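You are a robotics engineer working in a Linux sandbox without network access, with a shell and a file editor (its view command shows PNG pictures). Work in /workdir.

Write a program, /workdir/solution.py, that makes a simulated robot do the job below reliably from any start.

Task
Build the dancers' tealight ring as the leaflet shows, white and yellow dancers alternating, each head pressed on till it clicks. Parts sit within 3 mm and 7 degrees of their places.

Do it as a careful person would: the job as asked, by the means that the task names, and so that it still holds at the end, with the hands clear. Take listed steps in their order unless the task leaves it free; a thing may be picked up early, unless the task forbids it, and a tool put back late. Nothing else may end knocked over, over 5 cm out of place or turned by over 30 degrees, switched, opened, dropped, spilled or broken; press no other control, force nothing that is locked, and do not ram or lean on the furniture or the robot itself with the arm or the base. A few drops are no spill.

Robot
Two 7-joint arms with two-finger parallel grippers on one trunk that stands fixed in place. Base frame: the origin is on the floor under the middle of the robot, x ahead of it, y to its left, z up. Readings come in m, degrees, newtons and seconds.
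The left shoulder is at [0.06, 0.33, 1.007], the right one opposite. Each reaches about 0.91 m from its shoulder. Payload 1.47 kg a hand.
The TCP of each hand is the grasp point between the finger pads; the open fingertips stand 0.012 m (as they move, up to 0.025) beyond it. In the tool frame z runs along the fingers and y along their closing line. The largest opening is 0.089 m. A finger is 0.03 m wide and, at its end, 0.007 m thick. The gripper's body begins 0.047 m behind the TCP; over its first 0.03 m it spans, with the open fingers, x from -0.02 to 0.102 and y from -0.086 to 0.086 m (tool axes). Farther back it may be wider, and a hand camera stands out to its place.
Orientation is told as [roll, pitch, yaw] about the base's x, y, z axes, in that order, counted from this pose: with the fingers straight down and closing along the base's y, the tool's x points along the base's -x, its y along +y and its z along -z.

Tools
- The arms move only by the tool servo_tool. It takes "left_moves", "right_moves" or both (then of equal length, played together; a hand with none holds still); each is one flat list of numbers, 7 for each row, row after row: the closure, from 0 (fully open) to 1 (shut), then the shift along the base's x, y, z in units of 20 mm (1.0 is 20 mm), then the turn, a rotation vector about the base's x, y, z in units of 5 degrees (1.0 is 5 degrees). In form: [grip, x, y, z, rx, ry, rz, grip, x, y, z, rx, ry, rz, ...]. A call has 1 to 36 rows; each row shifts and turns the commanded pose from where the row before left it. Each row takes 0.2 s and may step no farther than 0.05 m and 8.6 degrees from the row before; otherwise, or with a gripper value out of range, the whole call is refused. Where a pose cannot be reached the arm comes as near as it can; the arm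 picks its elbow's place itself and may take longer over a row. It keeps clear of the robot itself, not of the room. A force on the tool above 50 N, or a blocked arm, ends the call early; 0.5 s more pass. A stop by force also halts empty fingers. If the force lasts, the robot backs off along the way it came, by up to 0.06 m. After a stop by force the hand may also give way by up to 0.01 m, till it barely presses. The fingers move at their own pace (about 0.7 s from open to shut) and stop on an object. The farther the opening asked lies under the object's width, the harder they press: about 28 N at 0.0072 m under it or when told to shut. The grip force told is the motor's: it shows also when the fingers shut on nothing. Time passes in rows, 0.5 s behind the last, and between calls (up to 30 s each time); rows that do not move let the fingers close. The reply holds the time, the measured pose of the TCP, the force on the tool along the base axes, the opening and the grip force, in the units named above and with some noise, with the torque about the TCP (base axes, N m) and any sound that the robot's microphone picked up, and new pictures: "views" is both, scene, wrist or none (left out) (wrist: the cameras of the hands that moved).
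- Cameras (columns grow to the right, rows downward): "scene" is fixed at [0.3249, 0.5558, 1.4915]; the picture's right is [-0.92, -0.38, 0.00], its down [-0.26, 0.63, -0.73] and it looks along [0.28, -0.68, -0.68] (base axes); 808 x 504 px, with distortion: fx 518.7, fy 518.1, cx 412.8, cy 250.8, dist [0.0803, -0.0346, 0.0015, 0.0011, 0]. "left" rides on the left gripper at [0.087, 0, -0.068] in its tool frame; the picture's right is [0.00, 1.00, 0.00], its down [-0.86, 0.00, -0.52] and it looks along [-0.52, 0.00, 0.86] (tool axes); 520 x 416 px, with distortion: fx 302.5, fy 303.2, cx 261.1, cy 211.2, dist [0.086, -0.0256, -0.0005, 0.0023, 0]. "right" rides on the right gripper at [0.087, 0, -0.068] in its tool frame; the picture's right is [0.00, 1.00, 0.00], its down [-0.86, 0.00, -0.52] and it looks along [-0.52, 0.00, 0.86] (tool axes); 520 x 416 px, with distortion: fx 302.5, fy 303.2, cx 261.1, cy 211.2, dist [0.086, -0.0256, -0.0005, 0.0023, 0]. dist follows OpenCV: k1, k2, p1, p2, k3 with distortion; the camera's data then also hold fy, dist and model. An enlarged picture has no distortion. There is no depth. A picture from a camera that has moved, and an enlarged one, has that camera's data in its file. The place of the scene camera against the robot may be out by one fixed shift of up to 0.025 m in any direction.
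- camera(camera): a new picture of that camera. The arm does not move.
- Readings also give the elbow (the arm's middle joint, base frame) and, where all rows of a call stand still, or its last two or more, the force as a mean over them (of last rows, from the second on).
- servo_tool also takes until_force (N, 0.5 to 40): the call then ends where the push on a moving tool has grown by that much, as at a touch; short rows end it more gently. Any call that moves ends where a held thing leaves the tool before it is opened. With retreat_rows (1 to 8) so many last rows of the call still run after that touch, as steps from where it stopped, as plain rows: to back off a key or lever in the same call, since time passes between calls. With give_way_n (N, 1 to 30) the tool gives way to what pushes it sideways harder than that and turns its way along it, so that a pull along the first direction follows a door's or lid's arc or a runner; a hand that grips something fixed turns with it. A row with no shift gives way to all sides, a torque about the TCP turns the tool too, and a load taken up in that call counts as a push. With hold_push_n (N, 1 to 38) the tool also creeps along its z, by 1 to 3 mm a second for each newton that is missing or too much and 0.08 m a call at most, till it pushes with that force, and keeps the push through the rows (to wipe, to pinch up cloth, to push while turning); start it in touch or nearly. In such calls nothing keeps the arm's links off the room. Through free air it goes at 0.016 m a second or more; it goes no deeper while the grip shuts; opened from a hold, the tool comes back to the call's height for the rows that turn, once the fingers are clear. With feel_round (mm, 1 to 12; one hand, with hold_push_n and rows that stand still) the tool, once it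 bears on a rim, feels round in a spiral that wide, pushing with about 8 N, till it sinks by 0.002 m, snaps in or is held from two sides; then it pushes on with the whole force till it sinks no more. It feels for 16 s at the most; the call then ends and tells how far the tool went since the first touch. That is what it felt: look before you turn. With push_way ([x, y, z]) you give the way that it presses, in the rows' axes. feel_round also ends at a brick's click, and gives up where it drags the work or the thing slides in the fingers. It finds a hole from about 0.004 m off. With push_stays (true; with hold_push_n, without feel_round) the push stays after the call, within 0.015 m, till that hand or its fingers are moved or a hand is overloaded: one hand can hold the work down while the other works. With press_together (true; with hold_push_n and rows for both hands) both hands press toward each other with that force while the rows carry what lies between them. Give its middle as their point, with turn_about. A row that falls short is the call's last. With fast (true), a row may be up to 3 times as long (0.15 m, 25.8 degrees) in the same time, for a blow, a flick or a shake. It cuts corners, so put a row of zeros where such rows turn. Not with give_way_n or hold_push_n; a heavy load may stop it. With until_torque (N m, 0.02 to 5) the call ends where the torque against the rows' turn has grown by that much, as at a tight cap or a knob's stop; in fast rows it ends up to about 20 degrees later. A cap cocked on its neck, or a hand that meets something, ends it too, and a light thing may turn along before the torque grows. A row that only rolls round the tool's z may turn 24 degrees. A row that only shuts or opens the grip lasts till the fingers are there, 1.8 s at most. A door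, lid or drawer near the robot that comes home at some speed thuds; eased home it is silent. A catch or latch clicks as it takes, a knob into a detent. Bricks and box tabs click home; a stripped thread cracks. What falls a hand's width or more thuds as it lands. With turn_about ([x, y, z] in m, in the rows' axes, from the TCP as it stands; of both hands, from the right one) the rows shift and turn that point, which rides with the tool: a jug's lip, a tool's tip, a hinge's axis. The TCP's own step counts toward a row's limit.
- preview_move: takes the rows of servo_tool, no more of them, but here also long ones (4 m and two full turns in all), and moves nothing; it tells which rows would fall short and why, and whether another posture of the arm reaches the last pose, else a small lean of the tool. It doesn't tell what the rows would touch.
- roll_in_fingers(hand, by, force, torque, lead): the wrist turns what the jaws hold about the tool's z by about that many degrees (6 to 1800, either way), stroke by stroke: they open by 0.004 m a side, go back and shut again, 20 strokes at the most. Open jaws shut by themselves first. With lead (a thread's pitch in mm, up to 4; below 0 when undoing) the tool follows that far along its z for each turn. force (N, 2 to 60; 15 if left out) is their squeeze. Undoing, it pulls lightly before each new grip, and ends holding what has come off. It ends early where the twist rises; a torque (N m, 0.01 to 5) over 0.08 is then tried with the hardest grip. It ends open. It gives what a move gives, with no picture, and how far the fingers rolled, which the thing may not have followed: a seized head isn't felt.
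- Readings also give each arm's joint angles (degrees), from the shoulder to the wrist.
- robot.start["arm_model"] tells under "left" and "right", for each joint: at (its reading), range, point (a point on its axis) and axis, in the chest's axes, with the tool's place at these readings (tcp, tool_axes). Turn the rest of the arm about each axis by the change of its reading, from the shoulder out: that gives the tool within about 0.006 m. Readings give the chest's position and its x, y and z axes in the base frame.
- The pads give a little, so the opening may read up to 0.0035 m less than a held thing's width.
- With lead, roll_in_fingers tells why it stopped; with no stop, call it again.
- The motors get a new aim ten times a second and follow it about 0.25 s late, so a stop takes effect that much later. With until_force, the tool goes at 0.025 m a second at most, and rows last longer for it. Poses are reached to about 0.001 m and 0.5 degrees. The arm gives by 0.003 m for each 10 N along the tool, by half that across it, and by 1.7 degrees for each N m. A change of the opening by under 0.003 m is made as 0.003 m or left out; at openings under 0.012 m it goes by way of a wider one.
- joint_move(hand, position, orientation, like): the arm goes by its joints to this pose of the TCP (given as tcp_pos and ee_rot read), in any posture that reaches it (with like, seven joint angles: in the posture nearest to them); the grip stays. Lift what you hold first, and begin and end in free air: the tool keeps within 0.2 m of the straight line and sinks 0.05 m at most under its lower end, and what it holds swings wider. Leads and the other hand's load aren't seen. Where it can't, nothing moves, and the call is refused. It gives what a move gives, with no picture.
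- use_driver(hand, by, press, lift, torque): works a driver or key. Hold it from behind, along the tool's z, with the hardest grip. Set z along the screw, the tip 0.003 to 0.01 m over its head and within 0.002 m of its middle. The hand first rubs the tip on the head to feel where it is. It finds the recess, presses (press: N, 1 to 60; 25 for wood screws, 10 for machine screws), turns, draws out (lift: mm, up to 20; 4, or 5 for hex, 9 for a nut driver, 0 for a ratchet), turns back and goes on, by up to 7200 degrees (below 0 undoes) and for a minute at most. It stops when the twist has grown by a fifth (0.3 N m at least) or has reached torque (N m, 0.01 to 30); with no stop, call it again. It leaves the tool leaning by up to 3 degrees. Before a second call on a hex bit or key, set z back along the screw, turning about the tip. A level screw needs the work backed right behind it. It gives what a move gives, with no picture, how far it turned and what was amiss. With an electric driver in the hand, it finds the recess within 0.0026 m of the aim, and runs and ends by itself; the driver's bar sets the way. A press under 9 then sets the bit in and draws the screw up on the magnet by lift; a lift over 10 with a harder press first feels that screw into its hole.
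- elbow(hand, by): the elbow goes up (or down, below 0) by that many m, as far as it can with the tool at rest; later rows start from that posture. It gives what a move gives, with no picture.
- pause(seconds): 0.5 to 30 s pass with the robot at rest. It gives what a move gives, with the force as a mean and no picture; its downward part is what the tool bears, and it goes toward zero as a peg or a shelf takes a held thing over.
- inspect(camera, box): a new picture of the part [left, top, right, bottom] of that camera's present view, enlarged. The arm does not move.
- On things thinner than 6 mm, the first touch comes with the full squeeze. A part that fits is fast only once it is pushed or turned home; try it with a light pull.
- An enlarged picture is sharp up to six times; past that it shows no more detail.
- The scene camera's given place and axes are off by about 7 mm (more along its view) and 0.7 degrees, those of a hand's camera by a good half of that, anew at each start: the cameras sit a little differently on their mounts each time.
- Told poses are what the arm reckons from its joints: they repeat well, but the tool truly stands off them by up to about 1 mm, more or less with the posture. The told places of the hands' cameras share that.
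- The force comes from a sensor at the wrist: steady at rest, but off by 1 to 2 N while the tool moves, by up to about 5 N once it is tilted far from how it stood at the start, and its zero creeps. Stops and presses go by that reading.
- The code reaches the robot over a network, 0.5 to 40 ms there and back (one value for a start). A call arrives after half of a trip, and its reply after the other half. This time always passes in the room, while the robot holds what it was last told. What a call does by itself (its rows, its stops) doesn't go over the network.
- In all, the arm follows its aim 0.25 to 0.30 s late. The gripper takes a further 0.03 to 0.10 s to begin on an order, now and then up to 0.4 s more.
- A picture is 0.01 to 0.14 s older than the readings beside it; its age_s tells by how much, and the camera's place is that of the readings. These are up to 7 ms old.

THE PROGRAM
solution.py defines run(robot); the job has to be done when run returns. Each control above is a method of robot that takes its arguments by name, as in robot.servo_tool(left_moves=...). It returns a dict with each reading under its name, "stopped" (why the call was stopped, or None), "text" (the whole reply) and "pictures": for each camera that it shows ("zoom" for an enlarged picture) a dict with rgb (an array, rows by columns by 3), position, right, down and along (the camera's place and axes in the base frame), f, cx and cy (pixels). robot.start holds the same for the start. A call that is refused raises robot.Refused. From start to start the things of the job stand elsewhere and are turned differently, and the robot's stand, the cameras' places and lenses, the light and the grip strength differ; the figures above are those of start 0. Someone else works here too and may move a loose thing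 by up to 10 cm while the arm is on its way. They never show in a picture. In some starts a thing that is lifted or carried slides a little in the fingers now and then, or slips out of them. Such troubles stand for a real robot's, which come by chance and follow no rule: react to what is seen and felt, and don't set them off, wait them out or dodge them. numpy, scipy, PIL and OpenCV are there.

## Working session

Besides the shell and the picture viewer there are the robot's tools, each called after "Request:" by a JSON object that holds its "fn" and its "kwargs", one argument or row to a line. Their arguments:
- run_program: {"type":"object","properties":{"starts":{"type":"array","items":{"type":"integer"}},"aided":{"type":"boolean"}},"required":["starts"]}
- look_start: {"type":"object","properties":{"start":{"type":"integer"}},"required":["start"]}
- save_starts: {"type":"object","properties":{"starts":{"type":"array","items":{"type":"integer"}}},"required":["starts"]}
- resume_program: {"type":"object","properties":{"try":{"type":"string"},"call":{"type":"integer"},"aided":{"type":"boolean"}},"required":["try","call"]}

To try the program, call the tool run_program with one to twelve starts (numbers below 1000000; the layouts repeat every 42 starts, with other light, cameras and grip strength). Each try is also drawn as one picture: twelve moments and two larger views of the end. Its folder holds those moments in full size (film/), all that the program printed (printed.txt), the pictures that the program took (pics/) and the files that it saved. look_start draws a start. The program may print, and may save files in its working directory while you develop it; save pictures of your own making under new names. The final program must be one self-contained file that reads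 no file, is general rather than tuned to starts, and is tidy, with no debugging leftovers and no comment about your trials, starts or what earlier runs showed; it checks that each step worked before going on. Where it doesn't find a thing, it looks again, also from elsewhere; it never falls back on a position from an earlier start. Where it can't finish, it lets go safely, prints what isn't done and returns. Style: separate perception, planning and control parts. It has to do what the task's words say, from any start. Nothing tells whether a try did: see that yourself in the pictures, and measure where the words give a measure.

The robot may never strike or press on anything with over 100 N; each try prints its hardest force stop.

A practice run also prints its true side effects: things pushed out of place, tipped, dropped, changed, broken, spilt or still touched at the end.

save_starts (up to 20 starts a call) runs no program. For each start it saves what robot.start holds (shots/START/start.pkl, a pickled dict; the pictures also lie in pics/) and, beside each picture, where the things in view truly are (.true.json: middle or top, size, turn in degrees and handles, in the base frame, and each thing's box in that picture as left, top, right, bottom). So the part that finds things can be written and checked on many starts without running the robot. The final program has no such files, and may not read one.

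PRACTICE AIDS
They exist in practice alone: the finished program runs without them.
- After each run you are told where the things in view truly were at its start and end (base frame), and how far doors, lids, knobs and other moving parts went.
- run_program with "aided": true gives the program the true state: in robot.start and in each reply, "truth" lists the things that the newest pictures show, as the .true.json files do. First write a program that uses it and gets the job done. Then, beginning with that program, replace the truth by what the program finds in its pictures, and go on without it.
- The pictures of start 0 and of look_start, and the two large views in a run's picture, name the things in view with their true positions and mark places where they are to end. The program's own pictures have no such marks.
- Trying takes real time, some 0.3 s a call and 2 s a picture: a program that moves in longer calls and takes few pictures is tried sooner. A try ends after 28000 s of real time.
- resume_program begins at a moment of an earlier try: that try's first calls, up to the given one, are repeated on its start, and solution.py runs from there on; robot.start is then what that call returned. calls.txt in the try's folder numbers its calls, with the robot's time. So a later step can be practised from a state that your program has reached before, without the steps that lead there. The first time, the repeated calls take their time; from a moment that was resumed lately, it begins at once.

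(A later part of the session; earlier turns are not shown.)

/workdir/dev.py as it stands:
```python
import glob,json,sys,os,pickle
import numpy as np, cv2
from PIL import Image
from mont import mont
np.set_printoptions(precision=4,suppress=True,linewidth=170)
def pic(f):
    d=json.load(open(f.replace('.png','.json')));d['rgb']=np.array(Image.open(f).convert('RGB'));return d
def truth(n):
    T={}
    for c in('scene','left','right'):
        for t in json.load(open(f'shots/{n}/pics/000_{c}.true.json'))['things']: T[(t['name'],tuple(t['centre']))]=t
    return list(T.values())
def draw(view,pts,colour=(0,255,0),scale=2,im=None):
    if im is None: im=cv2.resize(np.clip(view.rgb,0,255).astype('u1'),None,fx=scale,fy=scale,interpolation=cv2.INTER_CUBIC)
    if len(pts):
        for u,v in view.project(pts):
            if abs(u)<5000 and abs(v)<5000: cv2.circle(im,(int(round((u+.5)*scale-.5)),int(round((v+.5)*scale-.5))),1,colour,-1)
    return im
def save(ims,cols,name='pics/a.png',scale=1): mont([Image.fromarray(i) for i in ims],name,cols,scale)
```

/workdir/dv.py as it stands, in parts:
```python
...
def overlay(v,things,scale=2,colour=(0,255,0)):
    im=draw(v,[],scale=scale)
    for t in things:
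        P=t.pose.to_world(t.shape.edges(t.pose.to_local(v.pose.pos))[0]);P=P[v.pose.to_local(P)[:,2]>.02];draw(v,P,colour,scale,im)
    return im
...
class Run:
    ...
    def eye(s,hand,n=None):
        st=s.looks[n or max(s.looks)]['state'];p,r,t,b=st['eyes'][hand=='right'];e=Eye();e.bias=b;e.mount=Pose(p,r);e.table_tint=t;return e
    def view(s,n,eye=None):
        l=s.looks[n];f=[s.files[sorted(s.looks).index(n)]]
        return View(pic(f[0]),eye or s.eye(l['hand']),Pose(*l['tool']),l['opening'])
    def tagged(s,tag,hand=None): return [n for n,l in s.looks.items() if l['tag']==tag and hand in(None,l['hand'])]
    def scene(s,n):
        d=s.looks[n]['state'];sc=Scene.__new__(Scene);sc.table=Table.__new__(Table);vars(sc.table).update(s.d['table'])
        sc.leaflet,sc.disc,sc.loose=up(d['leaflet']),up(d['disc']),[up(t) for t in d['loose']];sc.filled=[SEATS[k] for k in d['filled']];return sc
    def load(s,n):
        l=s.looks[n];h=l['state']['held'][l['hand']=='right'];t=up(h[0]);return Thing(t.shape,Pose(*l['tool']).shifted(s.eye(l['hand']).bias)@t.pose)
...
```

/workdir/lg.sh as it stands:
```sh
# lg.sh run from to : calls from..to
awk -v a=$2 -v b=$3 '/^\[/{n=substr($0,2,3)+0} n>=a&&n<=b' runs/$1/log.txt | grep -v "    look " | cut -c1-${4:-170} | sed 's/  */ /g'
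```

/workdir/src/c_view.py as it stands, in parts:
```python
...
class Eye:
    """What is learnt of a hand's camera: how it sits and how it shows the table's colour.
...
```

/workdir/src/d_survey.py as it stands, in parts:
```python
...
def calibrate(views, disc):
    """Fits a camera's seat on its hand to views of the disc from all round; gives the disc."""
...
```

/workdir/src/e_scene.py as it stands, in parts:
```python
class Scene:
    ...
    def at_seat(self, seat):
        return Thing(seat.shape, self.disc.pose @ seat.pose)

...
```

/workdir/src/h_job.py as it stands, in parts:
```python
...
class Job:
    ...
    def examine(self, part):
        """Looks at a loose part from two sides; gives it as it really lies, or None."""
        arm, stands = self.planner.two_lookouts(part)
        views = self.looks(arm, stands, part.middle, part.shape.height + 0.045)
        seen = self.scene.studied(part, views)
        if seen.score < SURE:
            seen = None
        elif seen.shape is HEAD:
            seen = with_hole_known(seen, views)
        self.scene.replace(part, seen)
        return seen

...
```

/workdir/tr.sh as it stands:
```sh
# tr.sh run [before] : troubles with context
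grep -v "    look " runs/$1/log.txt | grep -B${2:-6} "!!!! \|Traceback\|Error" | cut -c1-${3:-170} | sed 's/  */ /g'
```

View /workdir/pics/a.png

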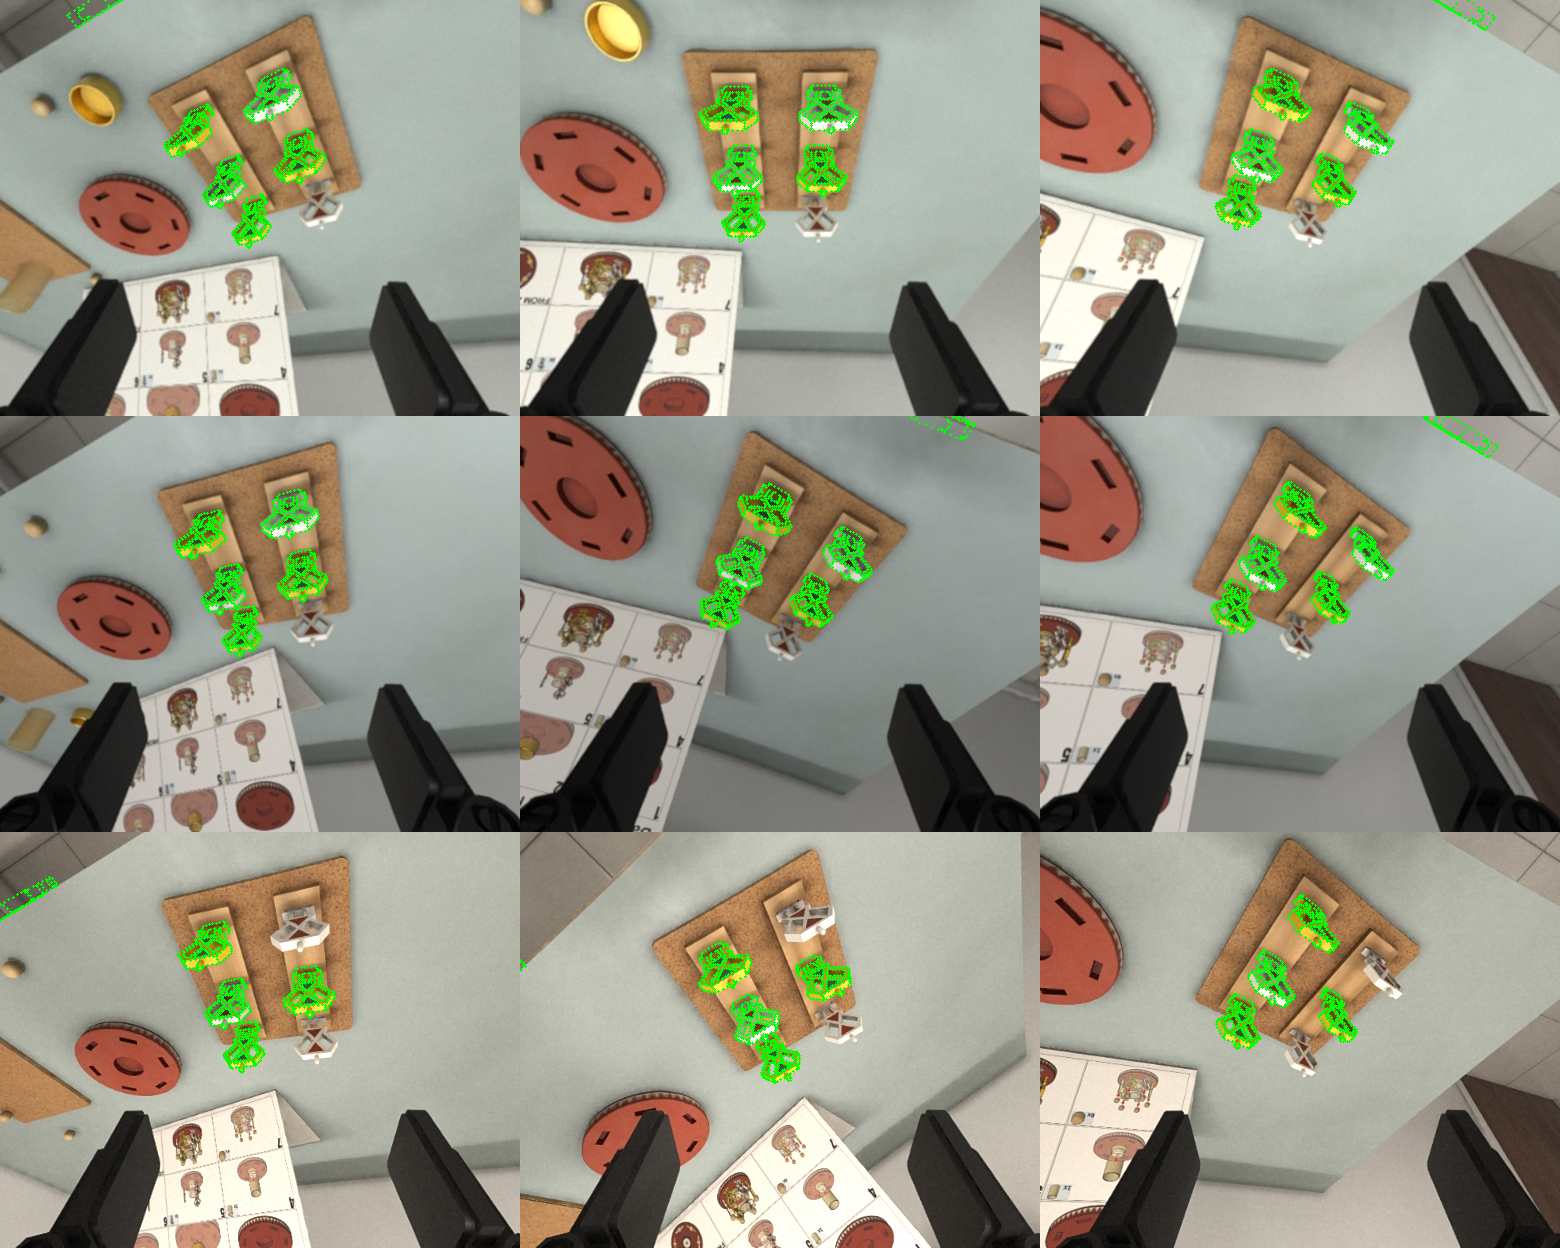

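```bash
cd /workdir && cat > t9.py <<'EOF'
from dv import *
R=Run('016_start2');ns=R.tagged('get_to_know')[:6];print(ns)
e=Eye();e.table_tint=R.eye('right').table_tint
V=[R.view(n,e) for n in ns];disc=R.scene(ns[0]).disc
save([overlay(v,[disc],scale=1) for v in V],3)
al=align
def align(shape,views,cameras,spreads,reaches):
    r=al(shape,views,cameras,spreads,reaches);print(r*1e3);return r
j=judged
def judged(*a,**k):
    r=j(*a,**k);print(round(r.score,2),end=' ');return r
try: calibrate(V,disc)
except Trouble as t: print(t)
EOF
python t9.py; grep -h "calibrate [0-9]" runs/016_*/log.txt | sed 's/.*calibrate//; s/disc.*sc/sc/; s/tilt.*mount/mount/' | cut -c1-150
```

```text
[18, 20, 22, 24, 26, 28]
the pictures of the disc do not agree
 6 views sc 0.90 | err [ 0.9 -0.2  0. ] mount [ 1.0597  0.5153 -3.5437] [-0.2457 -0.3367 -0.2906] bias 0.8 (0.2s)
 6 views sc 0.91 | err [0.5 0.3 0. ] mount [ 2.2496 -2.7999  9.7164] [ 0.3331 -0.0028  0.2711] bias -0.3 (0.2s)
 6 views sc 0.91 | err [ 0.4 -0.1  0. ] mount [ 3.171   1.957  -6.4451] [-0.0275  0.1189 -0.0168] bias 1.6 (0.2s)
 6 views sc 0.91 | err [ 0.4 -0.3  0. ] mount [-2.012   0.2667 -3.0095] [0.0585 0.0476 0.0874] bias 0.3 (0.3s)
 6 views sc 0.91 | err [0.4 0.2 0. ] mount [-0.7282 -1.6473 -5.6076] [-0.5496 -0.2251  0.1676] bias 3.6 (0.2s)
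 6 views sc 0.91 | err [0.2 0.2 0. ] mount [ 1.101  -1.3165 -1.3985] [ 0.0029 -0.0079  0.0203] bias 0.4 (0.3s)
 6 views sc 0.91 | err [-0.8  0.2  0. ] mount [-1.8664 -1.6272 -6.22  ] [ 0.1978 -0.0836  0.059 ] bias 0.9 (0.3s)
 6 views sc 0.90 | err [-1.5  0.5  0. ] mount [ 3.7341 -2.4136  0.8563] [ 0.2889 -0.3082 -0.0441] bias 2.8 (0.3s)
 6 views sc 0.91 | err [ 0.8 -0.1  0. ] mount [0.8069 1.507  0.3041] [-0.1288  0.271  -0.7666] bias 1.7 (0.3s)
 6 views sc 0.90 | err [ 1.  -0.5  0. ] mount [-0.1142  0.7449  3.9505] [-0.2698  0.208  -0.0758] bias 1.2 (0.2s)
 6 views sc 0.90 | err [0.3 1.4 0. ] mount [ 1.9675 -1.8549  3.4564] [-0.3511  0.8726 -0.8632] bias 3.4 (0.2s)
 6 views sc 0.91 | err [-0.1  0.4  0. ] mount [ 0.5459  1.5151 -7.444 ] [ 0.1739  0.2412 -0.3817] bias -0.0 (0.3s)
 6 views sc 0.91 | err [0.2 0.1 0. ] mount [-0.6528 -0.7168  7.2702] [-0.0831  0.4375 -0.032 ] bias 0.6 (0.2s)
 6 views sc 0.90 | err [ 0.2 -0.4  0. ] mount [ 1.2411 -0.6855 -9.3708] [ 0.1296 -0.088  -0.175 ] bias -0.2 (0.2s)
 6 views sc 0.91 | err [-1.  -0.2  0. ] mount [-1.7407  3.5073 -2.7847] [-0.3476  0.3355  0.1053] bias 1.5 (0.3s)
 6 views sc 0.91 | err [-0.5  0.5  0. ] mount [-1.6895  1.3442  8.6009] [0.3451 0.2555 0.3508] bias 0.1 (0.3s)
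 6 views sc 0.91 | err [-0.8  0.4  0. ] mount [0.6356 2.4736 1.5249] [-0.1932 -0.0391 -0.1432] bias 2.3 (0.2s)
 6 views sc 0.91 | err [-0.7  1.3  0. ] mount [ 2.3815 -2.3181  0.7776] [-0.134  -0.3628  0.2008] bias 0.4 (0.2s)
 6 views sc 0.91 | err [-0.5  0.4  0. ] mount [ 0.921  -2.6957 -3.4857] [0.0479 0.2464 0.2994] bias 1.6 (0.3s)
 6 views sc 0.91 | err [0.1 1.4 0. ] mount [-0.3496 -1.2399  1.0748] [-0.2047  0.2352 -0.0461] bias 0.5 (0.3s)
 6 views sc 0.90 | err [-0.5 -0.   0. ] mount [-3.2833 -0.3602 -0.9669] [-0.2174  0.4587  0.1353] bias 0.8 (0.2s)
 6 views sc 0.89 | err [-0.2 -0.6  0. ] mount [-3.8247 -2.4622 -3.5753] [-0.0698 -0.0944 -0.2141] bias -0.5 (0.3s)
```

View /workdir/pics/a.png

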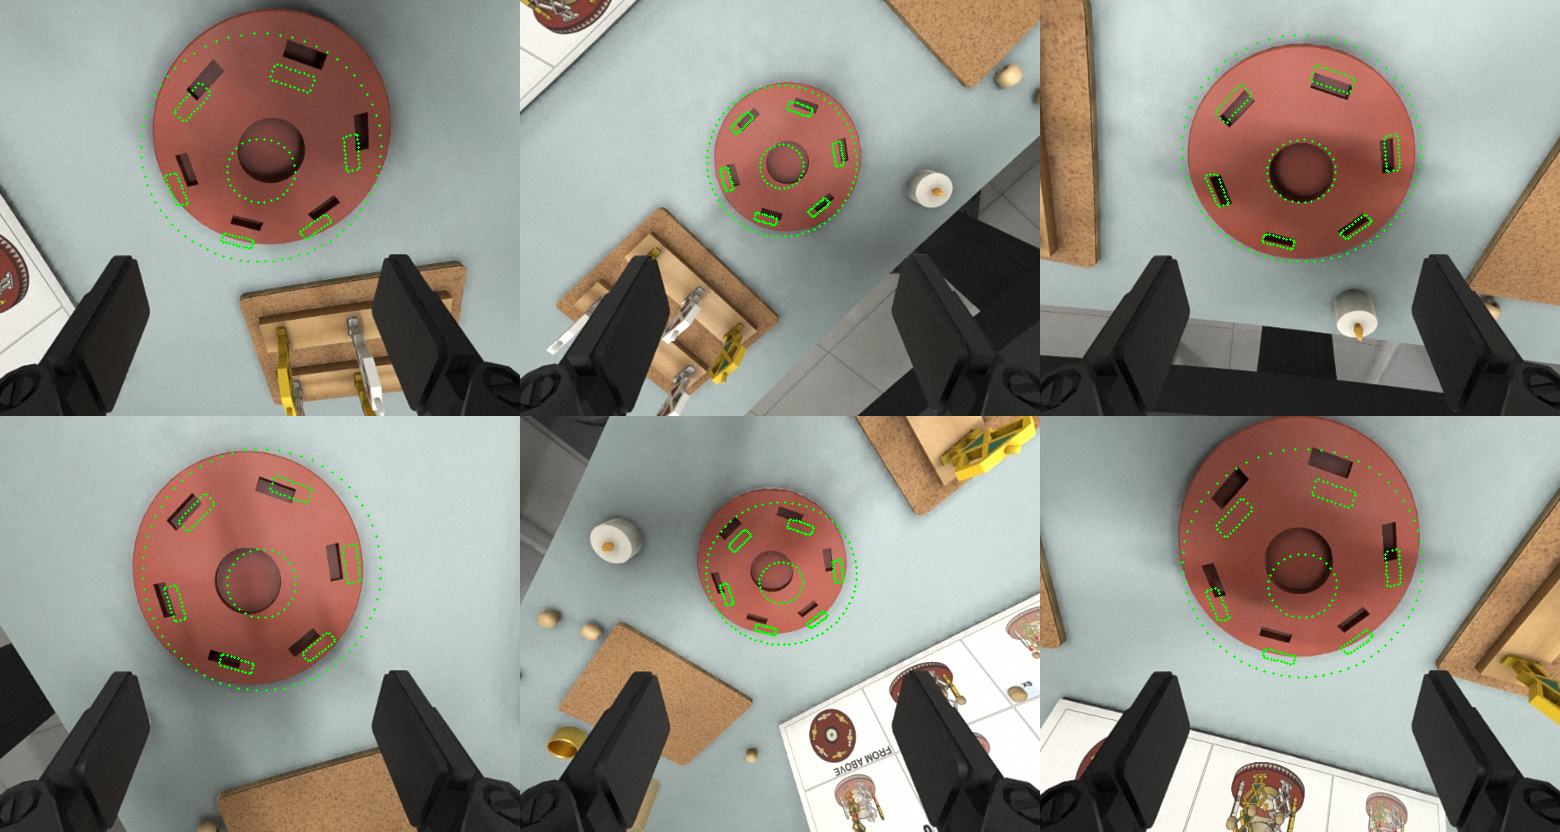

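```bash
cd /workdir && for s in 3 6 12 8; do echo == $s $(grep -h "calibrate [0-9]" runs/016_start$s/log.txt | sed 's/.*bias/bias/'); grep -h "snap" runs/016_start$s/log.txt | sed 's/  */ /g; s/g1.00 d.*->//' | cut -c1-100; done; bash tr.sh 016_start8 12 | cut -c1-175 | head -60
```

```text
== 3 bias 1.7 (0.3s) bias 1.2 (0.2s)
[393 538.0] . servo l 5r  [0.6666 0.0283 0.8671] F [-0.2 0.2 18.7] w 0.0 snap
[429 580.8] . servo r 5r  [0.5692 0.0705 0.8662] F [-1.9 -1.8 19.4] w 0.0 snap
[467 630.1] . servo r 5r  [ 0.5833 -0.0356 0.8666] F [-0.6 0. 14. ] w 0.0 snap
[500 667.1] . servo r 5r  [0.6308 0.0773 0.8665] F [-1. 0.2 14.3] w 0.0 snap
[533 706.0] . servo r 5r  [0.547 0.0136 0.8667] F [-0.6 -1. 14.7] w 0.0 snap
[566 743.4] . servo r 5r  [ 0.6439 -0.0279 0.8666] F [-1.6 -0.9 14.6] w 0.0 snap
== 6 bias 1.5 (0.3s) bias 0.1 (0.3s)
[318 409.5] . servo r 5r  [ 0.5826 -0.0382 0.8668] F [-0.3 -0.7 13.5] w 0.0 snap
[358 461.3] . servo r 5r  [0.4858 0.006 0.8674] F [-2.2 -1.2 14.7] w 0.0 snap
[391 498.6] . servo r 5r  [ 0.4956 -0.0998 0.867 ] F [-1.5 0.2 14.9] w 0.0 snap
[425 539.1] . servo r 5r  [0.5464 0.0108 0.8668] F [-1. -0.1 14.2] w 0.0 snap
[458 578.1] . servo r 5r  [ 0.4602 -0.0495 0.8669] F [-0.3 -0.5 14.4] w 0.0 snap
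[492 618.2] . servo r 5r  [ 0.556 -0.094 0.8669] F [-0.9 -0.7 18.8] w 0.0 snap
== 12 bias 3.6 (0.2s) bias 0.4 (0.3s)
[333 422.8] . servo l 5r  [0.5904 0.1152 0.8669] F [-0.7 1.9 14.5] w 0.0 snap
[366 462.0] . servo l 5r  [0.4842 0.1091 0.867 ] F [ 0.3 1.1 13.3] w 0.0 snap
[400 502.4] . servo r 5r  [0.5413 0.0212 0.8661] F [-1. -0.4 14.4] w 0.0 snap
[433 541.2] . servo r 5r  [0.5349 0.1445 0.8663] F [-0.8 -0.7 14.1] w 0.0 snap
[466 582.1] . servo r 5r  [0.4876 0.0509 0.8661] F [-0.6 -0.9 12. ] w 0.0 snap
[500 621.9] . servo r 5r  [0.5928 0.0541 0.8661] F [-0.9 -2.1 18.8] w 0.0 snap
== 8 bias 1.6 (0.3s) bias 0.5 (0.3s)
[308 402.6] . servo l 5r  [0.5776 0.1589 0.8667] F [-1.7 0.3 14.1] w 0.0 snap
[343 447.9] . servo r 5r  [0.4773 0.1228 0.8665] F [-0.7 -1.3 18.7] w 0.0 snap
[377 489.1] . servo r 5r  [0.5574 0.0541 0.8666] F [-1. -0.5 18.4] w 0.0 snap
[411 532.2] . servo l 5r  [0.5179 0.1697 0.867 ] F [-2.1 -0.8 13.7] w 0.0 snap
[445 576.2] . servo r 5r  [0.4968 0.0647 0.8665] F [-0.1 -0.4 15.1] w 0.0 snap
[513 690.2] . joint l -> [0.5676 0.0908 0.9383] F [-0.6 -0.7 0.1] w 0.0188 
[514 691.1] . joint l -> [0.5938 0.0839 0.8879] F [-0.6 -0.6 -0.3] w 0.0188 
[515 691.1] in_hand head [0.5963 0.1003 0.8754] lean 0.1 yaw 78.9 sc 0.74 | err [0.3 1.3 1.4] tilt 179 yaw 18.0 change [0. 0.2 0.2] (0.0s)
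[515 691.1] follow_disc disc [0.537 0.1128 0.749 ] lean 0.0 yaw 49.7 sc 0.65 | err [0. 1.8 0. ] tilt 0 yaw -101.0 (0.2s)
[515 691.1] seen_at_seat yellow dancer [0.597 0.102 0.7915] lean 0.1 yaw 79.5 sc 0.68 | err [0. 2. 0.5] tilt 0 yaw -101.0 (0.0s)
[516 692.4] . servo l 2r g1.00 d[ 2. 3.4 -29.8] -> [0.5946 0.086 0.8734] F [-0.4 -0.5 0.1] w 0.0188 
[517 692.4] in_hand head [0.5974 0.1024 0.8607] lean 0.3 yaw 79.8 sc 0.70 | err [0.4 0.4 0.7] tilt 179 yaw 19.0 change [ 0. -0.6 0.2] (0.0s)
[517 692.4] follow_disc disc [0.5378 0.1123 0.749 ] lean 0.0 yaw 49.7 sc 0.64 | err [0.8 1.3 0. ] tilt 0 yaw -101.0 (0.2s)
[517 692.4] seen_at_seat yellow dancer [0.5979 0.102 0.7915] lean 0.1 yaw 79.7 sc 0.68 | err [0.9 2. 0.5] tilt 0 yaw -101.0 (0.0s)
[518 693.9] . servo l 2r g1.00 d[ 1. -0.7 -27.5] {'until_force': 8} -> [0.5949 0.0855 0.8592] F [-0.5 -0.9 0.4] w 0.0188 
[519 697.1] . servo l 13r g1.00 d[0. 0. 0.] {'hold_push_n': 3} -> [0.5955 0.085 0.8581] F [-0.5 -0.8 3.1] w 0.0188 
[520 714.0] . servo l 2r g1.00 d[0. 0. 0.] {'hold_push_n': 6, 'feel_round': 4} -> [0.5962 0.0852 0.8576] F [-0.7 -0.9 5.8] w 0.0188 
[520 714.0] !!!! TROUBLE the head does not go in @ fill/insert
--
[525 718.4] in_hand head [0.5968 0.1018 0.875 ] lean 0.1 yaw 79.6 sc 0.72 | err [-0.2 0.8 1. ] tilt 179 yaw 19.0 change [-0.1 0.2 0. ] (0.0s)
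[525 718.4] follow_disc disc [0.5373 0.1121 0.749 ] lean 0.0 yaw 49.5 sc 0.62 | err [0.3 1.1 0. ] tilt 0 yaw -101.0 (0.2s)
[525 718.4] seen_at_seat yellow dancer [0.5976 0.1012 0.7915] lean 0.1 yaw 79.8 sc 0.69 | err [-0.4 1.2 0.5] tilt 0 yaw -100.0 (0.0s)
[526 719.6] . servo l 2r g1.00 d[ 1.7 -1.3 -29.1] -> [0.5943 0.0842 0.8731] F [-0.5 -0.7 0.1] w 0.0188 
[527 719.6] in_hand head [0.5973 0.1009 0.8606] lean 0.0 yaw 79.6 sc 0.72 | err [0.3 0.9 0.6] tilt 179 yaw 19.0 change [-0.3 -0.2 -0. ] (0.0s)
[527 719.6] follow_disc disc [0.5378 0.1124 0.749 ] lean 0.0 yaw 49.7 sc 0.66 | err [0.8 1.4 0. ] tilt 0 yaw -101.0 (0.1s)
[527 719.6] seen_at_seat yellow dancer [0.598 0.1018 0.7915] lean 0.1 yaw 79.9 sc 0.68 | err [0. 1.8 0.5] tilt 0 yaw -100.0 (0.0s)
[528 721.2] . servo l 2r g1.00 d[ 1.5 1.8 -27.3] {'until_force': 8} -> [0.5962 0.0852 0.8601] F [-0.5 -0.8 0. ] w 0.0188 
[529 722.1] . servo l 2r g1.00 d[-2.3 -0.2 -1.3] {'until_force': 8} -> [0.5944 0.085 0.8587] F [-0.4 -0.8 0. ] w 0.0188 
[530 723.1] . servo l 2r g1.00 d[1.3 0.2 1.5] {'until_force': 8} -> [0.5958 0.0855 0.8599] F [-0.7 -0.6 0. ] w 0.0188 
[531 726.3] . servo l 13r g1.00 d[0. 0. 0.] {'hold_push_n': 3} -> [0.5949 0.0849 0.858 ] F [-0.3 -0.7 2.5] w 0.0188 
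[532 743.2] . servo l 2r g1.00 d[0. 0. 0.] {'hold_push_n': 6, 'feel_round': 4} -> [0.5945 0.0846 0.8579] F [-0.6 -0.3 6. ] w 0.0188 
[532 743.2] !!!! TROUBLE the head does not go in @ carry_on/insert
--
[535 745.8] ==== STEP filled 14 real 981
[536 747.5] . joint l -> [0.5935 0.0846 0.8876] F [-0.5 -0.4 0. ] w 0.0188 
[537 747.5] in_hand head [0.5963 0.1015 0.8752] lean 0.1 yaw 79.8 sc 0.71 | err [0.3 1.5 1.2] tilt 180 yaw 19.0 change [-0.1 0.2 0. ] (0.0s)
[537 747.5] follow_disc disc [0.5378 0.1122 0.749 ] lean 0.0 yaw 49.7 sc 0.64 | err [0.8 1.2 0. ] tilt 0 yaw -101.0 (0.1s)
[537 747.5] seen_at_seat yellow dancer [0.5977 0.1015 0.7915] lean 0.1 yaw 80.8 sc 0.70 | err [0.7 1.5 0.5] tilt 0 yaw -99.0 (0.0s)
[538 748.7] . servo l 2r g1.00 d[ 2.8 0.2 -29.3] -> [0.5949 0.0853 0.8728] F [-0.6 -0.5 0.1] w 0.0188 
[539 748.7] in_hand head [0.5978 0.102 0.8599] lean 0.1 yaw 79.4 sc 0.73 | err [-0.2 1. 0.9] tilt 180 yaw 19.0 change [ 0.5 -0. 0.3] (0.0s)
[539 748.7] follow_disc disc [0.5378 0.1121 0.749 ] lean 0.0 yaw 49.6 sc 0.65 | err [0.8 1.1 0. ] tilt 0 yaw -101.0 (0.1s)
[539 748.7] seen_at_seat yellow dancer [0.5977 0.1013 0.7915] lean 0.0 yaw 80.8 sc 0.65 | err [0.7 1.3 0.5] tilt 0 yaw -99.0 (0.0s)
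[540 750.2] . servo l 2r g1.00 d[ -0.1 -1.4 -25.7] {'until_force': 8} -> [0.5952 0.0847 0.8604] F [-0.6 -0.5 0. ] w 0.0188 
[541 753.3] . servo l 13r g1.00 d[0. 0. 0.] {'hold_push_n': 3} -> [0.5955 0.0845 0.8579] F [-0.3 -0.8 2.3] w 0.0188 
[542 770.3] . servo l 2r g1.00 d[0. 0. 0.] {'hold_push_n': 6, 'feel_round': 4} -> [0.5956 0.0842 0.8577] F [-0.4 -0.9 7.6] w 0.0188 
[542 770.3] !!!! TROUBLE the head does not go in @ carry_on/insert
--
[579 828.7] . joint r -> [ 0.571 -0.0694 0.8994] F [-0.4 0.1 -0.2] w 0.03 
[581 830.9] . joint r -> [ 0.5484 -0.0164 0.8995] F [-0.2 -0.2 0. ] w 0.03 
[582 830.9] studied head [ 0.5343 -0.041 0.7488] lean 92.4 yaw 1.1 sc 0.22 | err [15.3 13. -8.2] tilt 180 yaw -126.0 (1.0s)
[582 830.9] two_lookouts left (0.1s)
[583 834.5] . joint r -> [ 0.481 -0.3239 1.1282] F [-0.2 -0.2 0.2] w 0.03 
[584 838.6] . joint l -> [0.5981 0.3425 0.8871] F [-0.7 -0.8 0. ] w 0.03 
[586 841.4] . joint l -> [0.643 0.3551 0.8864] F [-0.7 -0.8 -0.2] w 0.03 
[587 841.4] studied head [0.629 0.3204 0.7479] lean 87.8 yaw 2.8 sc 0.36 | err [ 52. 163.4 -86.1] tilt 0 yaw -131.0 (1.1s)
[587 841.4] two_lookouts left (0.0s)
[588 843.9] . joint l -> [0.5138 0.4592 0.8933] F [-0.3 -0.9 0. ] w 0.03 
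[590 845.7] . joint l -> [0.452 0.4756 0.8933] F [-0.7 -0.8 0.1] w 0.03 
[591 845.7] studied head [0.4692 0.4457 0.7563] lean 90.6 yaw 3.4 sc 0.23 | err [-47.8 277.7 -77.7] tilt 0 yaw -43.0 (1.3s)
[591 845.7] !!!! TROUBLE no loose head is in sight @ fill/choose
--
[656 949.7] . servo l 2r g1.00 d[ 2.2 1.4 -44.6] -> [0.5944 0.0817 0.8717] F [-0.3 -0.7 0.1] w 0.0188 
[657 949.7] in_hand head [0.598 0.1022 0.8601] lean 0.3 yaw 79.6 sc 0.65 | err [-0. 1.2 0.1] tilt 1 yaw -129.0 change [0.3 0.1 0.2] (0.0s)
[657 949.7] follow_disc disc [0.5379 0.1124 0.749 ] lean 0.0 yaw 49.7 sc 0.64 | err [0.9 1.4 0. ] tilt 0 yaw -101.0 (0.2s)
[657 949.7] seen_at_seat yellow dancer [0.5978 0.1014 0.7915] lean 0.1 yaw 81.1 sc 0.70 | err [0.8 1.4 0.5] tilt 0 yaw -99.0 (0.0s)
```

```bash
cd /workdir && bash lg.sh 016_start8 446 513 | grep -v "\. servo\|\. joint" | cut -c1-210; bash lg.sh 016_start8 543 560 | grep -v "\. joint" | cut -c1-210| head -20;  bash lg.sh 016_start8 640 691 | grep -v "\. joint" | tail -12 | cut -c1-210; grep -h with_hole runs/016*/log.txt | cut -d']' -f2- | sed 's/with_hole_known//; s/(0.0s)//' | tr '\n' ' '
```

```text
[447 579.6] ==== STEP filled 14 real 757
[447 579.6] two_lookouts right (0.0s)
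[451 583.2] studied head [ 0.4833 -0.2477 0.7501] lean 2.2 yaw 0.1 sc 0.84 | err [0.3 0.3 1.1] tilt 180 yaw 11.0 (0.5s)
[451 583.2] with_hole_known 178 [[None, None], [0.49, 0.77]] (0.0s)
[451 583.2] transfer None (7.5s)
[451 583.2] transfer None (7.9s)
[451 583.2] transfer right grip [14. -0. -8.] pitch -60 open 0.039 [[ 0.48 -0.235 0.768] tilt 58 cam -75 c38] [[ 0.495 -0.257 0.769] tilt 30 cam -30 c47] (3.8s)
[455 608.0] confirmed head [ 0.4829 -0.2471 0.7501] lean 177.8 yaw 0.1 sc 0.00 | err [-0.1 0.9 1.1] tilt 180 yaw 11.0 (0.0s)
[457 609.6] confirmed head [ 0.4831 -0.2473 0.7501] lean 177.8 yaw 0.1 sc 0.00 | err [0.1 0.7 1.1] tilt 180 yaw 11.0 (0.0s)
[463 616.7] in_hand head [ 0.4821 -0.2481 0.8706] lean 177.8 yaw 105.0 sc 0.84 | err [ 0.1 -0.1 0.6] tilt 180 yaw 11.0 change [0.2 0.3 0.1] (0.1s)
[466 620.8] in_hand head [ 0.4816 -0.2489 0.8722] lean 90.3 yaw 123.6 sc 0.84 | err [-0.4 0.1 0.2] tilt 93 yaw 60.0 change [ 1.3 -0.3 0.7] (0.1s)
[470 625.7] ==== STEP filled 14 real 831
[470 625.7] two_lookouts right (0.0s)
[475 630.6] studied head [ 0.4627 -0.236 0.7511] lean 31.3 yaw -0.2 sc 0.85 | err [-0.3 -0. 1.1] tilt 148 yaw 55.0 (1.1s)
[475 630.6] with_hole_known 149 [[None, None], [None, 0.62]] (0.0s)
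[475 630.6] transfer None (3.3s)
[475 630.6] transfer None (2.9s)
[475 630.6] transfer right grip [-17. -0. -5.] pitch 30 open 0.039 [[ 0.464 -0.244 0.772] tilt 8 cam -62 c12] [[ 0.474 -0.23 0.767] tilt 60 cam -90 c39] (1.9s)
[478 644.4] confirmed head [ 0.4624 -0.2359 0.7511] lean 148.7 yaw -0.2 sc 0.00 | err [-0.6 0.1 1.1] tilt 148 yaw 55.0 (0.0s)
[480 646.0] confirmed head [ 0.4625 -0.2354 0.7511] lean 148.7 yaw -0.2 sc 0.00 | err [-0.5 0.6 1.1] tilt 148 yaw 55.0 (0.0s)
[486 653.3] in_hand head [ 0.4624 -0.235 0.8717] lean 148.8 yaw 113.4 sc 0.32 | err [ 0.4 1. -4.3] tilt 141 yaw 59.0 change [-0.4 0.1 -0.3] (0.1s)
[489 656.5] in_hand head [ 0.4743 -0.2438 0.8511] lean 90.0 yaw 134.9 sc 0.53 | err [ 0.3 -4.8 -20.9] tilt 88 yaw 14.0 change [-16.1 0.1 9.5] (0.1s)
[493 661.7] ==== STEP filled 14 real 877
[493 661.7] two_lookouts right (0.0s)
[499 669.6] studied head [ 0.4722 -0.2384 0.7504] lean 89.6 yaw -6.6 sc 0.83 | err [-0.8 0.6 0.4] tilt 90 yaw -7.0 (0.4s)
[499 669.6] with_hole_known 90 [[None, 0.19], [None, None]] (0.0s)
[499 669.6] transfer left grip [-16. 0. 22.] pitch -30 open 0.039 [[ 0.474 -0.226 0.766] tilt 60 cam -97 c42] [[0.594 0.084 0.846] tilt 30 cam -101 c35] (1.4s)
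[503 677.3] confirmed head [ 0.4728 -0.2367 0.7504] lean 90.4 yaw -6.6 sc 0.00 | err [-0.2 2.3 0.4] tilt 90 yaw -7.0 (0.0s)
[505 679.0] confirmed head [ 0.4729 -0.2368 0.7504] lean 90.4 yaw -6.6 sc 0.00 | err [-0.1 2.2 0.4] tilt 90 yaw -7.0 (0.0s)
[511 686.2] in_hand head [ 0.4725 -0.2371 0.8703] lean 90.5 yaw -96.7 sc 0.84 | err [0.5 1.9 1.3] tilt 90 yaw -8.0 change [0.1 0.4 0.2] (0.1s)
[543 771.5] . servo l 3r g1.00 d[ 0. 0. 45.8] -> [0.5943 0.0843 0.885 ] F [-0.2 -0.4 0. ] w 0.0188 
[544 772.4] . servo l 2r g1.00 d[ 2.6 -0.2 6.5] -> [0.5955 0.0844 0.8882] F [-0.4 -1. 0. ] w 0.0188 
[546 773.8] find_disc disc [0.5368 0.1126 0.749 ] lean 0.0 yaw 49.6 sc 0.55 | err [-0.2 1.6 0. ] tilt 0 yaw -101.0 ; leaflet [0.7056 0.1278 0.8699] lean 0.0 yaw -1.8 s
[546 773.8] ==== STEP filled 14 real 1020
[548 775.9] in_hand head [ 0.5357 -0.052 0.8752] lean 0.2 yaw 60.3 sc 0.77 | err [0.7 1. 1.2] tilt 180 yaw 0.0 change [-0.1 0.3 -0. ] (0.1s)
[549 777.8] . servo l 6r g1.00 d[ 0.3 -0.1 -126.6] -> [ 0.5271 -0.0663 0.7817] F [-0.4 -0.5 0.3] w 0.0188 
[550 778.7] . servo l 2r g1.00 d[ 1.7 -1.3 -10.2] {'until_force': 3} -> [ 0.5285 -0.0675 0.7775] F [-0.4 -0.6 0.8] w 0.0188 
[551 779.9] . servo l 2r g0.66 d[0. 0. 0.] -> [ 0.5285 -0.0674 0.7775] F [-0.7 -0.6 0.3] w 0.03 
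[552 780.9] . servo l 2r g0.66 d[ 0. 0. 40.] -> [ 0.5284 -0.0671 0.7974] F [-0.3 -0.9 0. ] w 0.03 
[552 780.9] ==== STEP filled 14 real 1027
[552 780.9] two_lookouts right (0.1s)
[553 782.5] . servo l 5r g0.66 d[ 0. 0. 113.2] -> [ 0.5279 -0.0669 0.8877] F [-0.4 -0.6 0.3] w 0.03 
[558 789.0] studied head [ 0.5356 -0.054 0.7579] lean 1.9 yaw -4.1 sc 0.82 | err [-0.4 -0. 0.9] tilt 180 yaw 3.0 (0.5s)
[558 789.0] with_hole_known 178 [[None, None], [0.61, 0.77]] (0.0s)
[558 789.0] transfer None (4.4s)
[558 789.0] transfer None (4.2s)
[558 789.0] transfer right grip [16. -0. -7.] pitch -65 open 0.039 [[ 0.545 -0.066 0.774] tilt 65 cam 135 c45] [[ 0.55 -0.054 0.777] tilt 25 cam -0 c36] (2.3s)
[559 801.6] . servo r 2r g0.56 d[0. 0. 0.] -> [ 0.5501 -0.0897 0.9021] F [-0.1 0.1 -0.1] w 0.0383 
[682 981.6] seen_at_seat head [0.4978 0.0662 0.8343] lean 0.4 yaw -40.5 sc 0.74 | err [0.8 1.2 0.3] tilt 0 yaw -131.0 (0.0s)
[682 981.6] holds True (0.0s)
[682 981.6] list_loose 
 head [0.6283 0.3173 0.7493] lean 0.1 yaw -0.0 sc 0.44
 head [ 0.6536 -0.209 0.749 ] lean 0.1 yaw -0.0 sc 0.37 (0.0s)
[682 981.6] ==== STEP filled 14 real 1209
[682 981.6] two_lookouts left (0.1s)
[686 989.8] studied head [0.6296 0.3189 0.7501] lean 82.7 yaw 5.3 sc 0.30 | err [ 52.6 161.9 -83.9] tilt 0 yaw -131.0 (0.8s)
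[686 989.8] two_lookouts right (0.0s)
[691 999.2] studied head [ 0.6525 -0.2106 0.7484] lean 83.9 yaw -1.2 sc 0.37 | err [ 94.5 -263.6 -85.6] tilt 0 yaw -171.0 (0.7s)
[691 999.2] !!!! TROUBLE no loose head is in sight @ fill/choose
[691 999.2] END real 1223
  1 [[None, None], [-0.04, 0.0]]    0 [[None, None], [-0.01, -0.06]]    0 [[None, None], [-0.01, -0.04]]    0 [[None, None], [-0.0, -0.07]]    1 [[None, None], [-0.05, -0.07]]    0 [[None, None], [-0.01, -0.03]]    0 [[None, None], [-0.07, -0.09]]    1 [[None, None], [-0.07, -0.06]]    1 [[None, None], [-0.06, -0.06]]    4 [[None, None], [-0.02, -0.04]]    0 [[None, None], [-0.06, -0.06]]    2 [[None, None], [0.01, -0.04]]    0 [[None, None], [-0.07, -0.08]]    92 [[None, None], [None, 0.35]]    0 [[None, None], [-0.06, -0.05]]    1 [[None, None], [-0.02, -0.08]]    1 [[None, None], [-0.04, -0.05]]    0 [[None, None], [-0.03, -0.08]]    0 [[None, None], [-0.05, -0.02]]    3 [[None, None], [-0.02, -0.07]]    0 [[None, None], [-0.04, -0.07]]    1 [[None, None], [0.01, -0.03]]    3 [[None, None], [-0.08, -0.08]]    178 [[None, None], [0.49, 0.77]]    149 [[None, None], [None, 0.62]]    90 [[None, 0.19], [None, None]]    178 [[None, None], [0.61, 0.77]]    177 [[None, None], [0.58, 0.55]]    91 [[None, None], [0.23, None]]  
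```

```bash
cd /workdir && grep -B14 "does not sit" runs/016_start8/log.txt | grep -v "look " | cut -c1-170 | sed 's/  */ /g' | tail -11;  cat > t9.py <<'EOF'
from dv import *
R=Run('016_start8');ims=[]
n=[k for k in R.tagged('insert') if k<670][-1];v=R.view(n);sc=R.scene(n);ims.append(overlay(v,[sc.at_seat(sc.filled[-1])],scale=1))
for n in (486,489): v=R.view(n);ims.append(overlay(v,[R.load(n)],scale=1))
for n in R.tagged('examine'):
    if 470<n<500: ims.append(overlay(R.view(n),[],scale=1))
save(ims,4,scale=.7)
EOF
python t9.py
```

```text
[657 949.7] follow_disc disc [0.5379 0.1124 0.749 ] lean 0.0 yaw 49.7 sc 0.64 | err [0.9 1.4 0. ] tilt 0 yaw -101.0 (0.2s)
[657 949.7] seen_at_seat yellow dancer [0.5978 0.1014 0.7915] lean 0.1 yaw 81.1 sc 0.70 | err [0.8 1.4 0.5] tilt 0 yaw -99.0 (0.0s)
[658 951.2] . servo l 2r g1.00 d[ -0.6 -1.5 -26.2] {'until_force': 8} -> [0.595 0.0806 0.8589] F [-0.3 -0.6 0.2] w 0.0188 
[659 954.4] . servo l 13r g1.00 d[0. 0. 0.] {'hold_push_n': 3} -> [0.5948 0.0802 0.8467] F [-0.4 -0.7 3.5] w 0.0188 
[660 955.5] . servo l 2r g0.66 d[0. 0. 0.] -> [0.5946 0.0813 0.8446] F [-0.6 -0.6 -0.2] w 0.03 
[661 956.5] . servo l 2r g0.66 d[ 0. 0. 40.] -> [0.5941 0.0806 0.8648] F [-0.1 -0.3 -0.1] w 0.03 
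[662 957.7] . servo l 3r g0.66 d[ 0. 0. 45.2] -> [0.5941 0.0808 0.8953] F [-0.4 -0.6 0.1] w 0.03 
[663 957.7] seen_at_seat head [0.5983 0.1052 0.8338] lean 0.0 yaw 79.5 sc 0.79 | err [ 0.3 5.2 -1.2] tilt 0 yaw -129.0 (0.0s)
[663 957.7] seen_at_seat head [0.5977 0.1018 0.8351] lean 0.4 yaw 79.5 sc 0.78 | err [-0.3 1.8 0.1] tilt 0 yaw -129.0 (0.0s)
[663 957.7] holds False (0.0s)
[663 957.7] !!!! TROUBLE the head does not sit in its place @ fill/insert/check_seat
```

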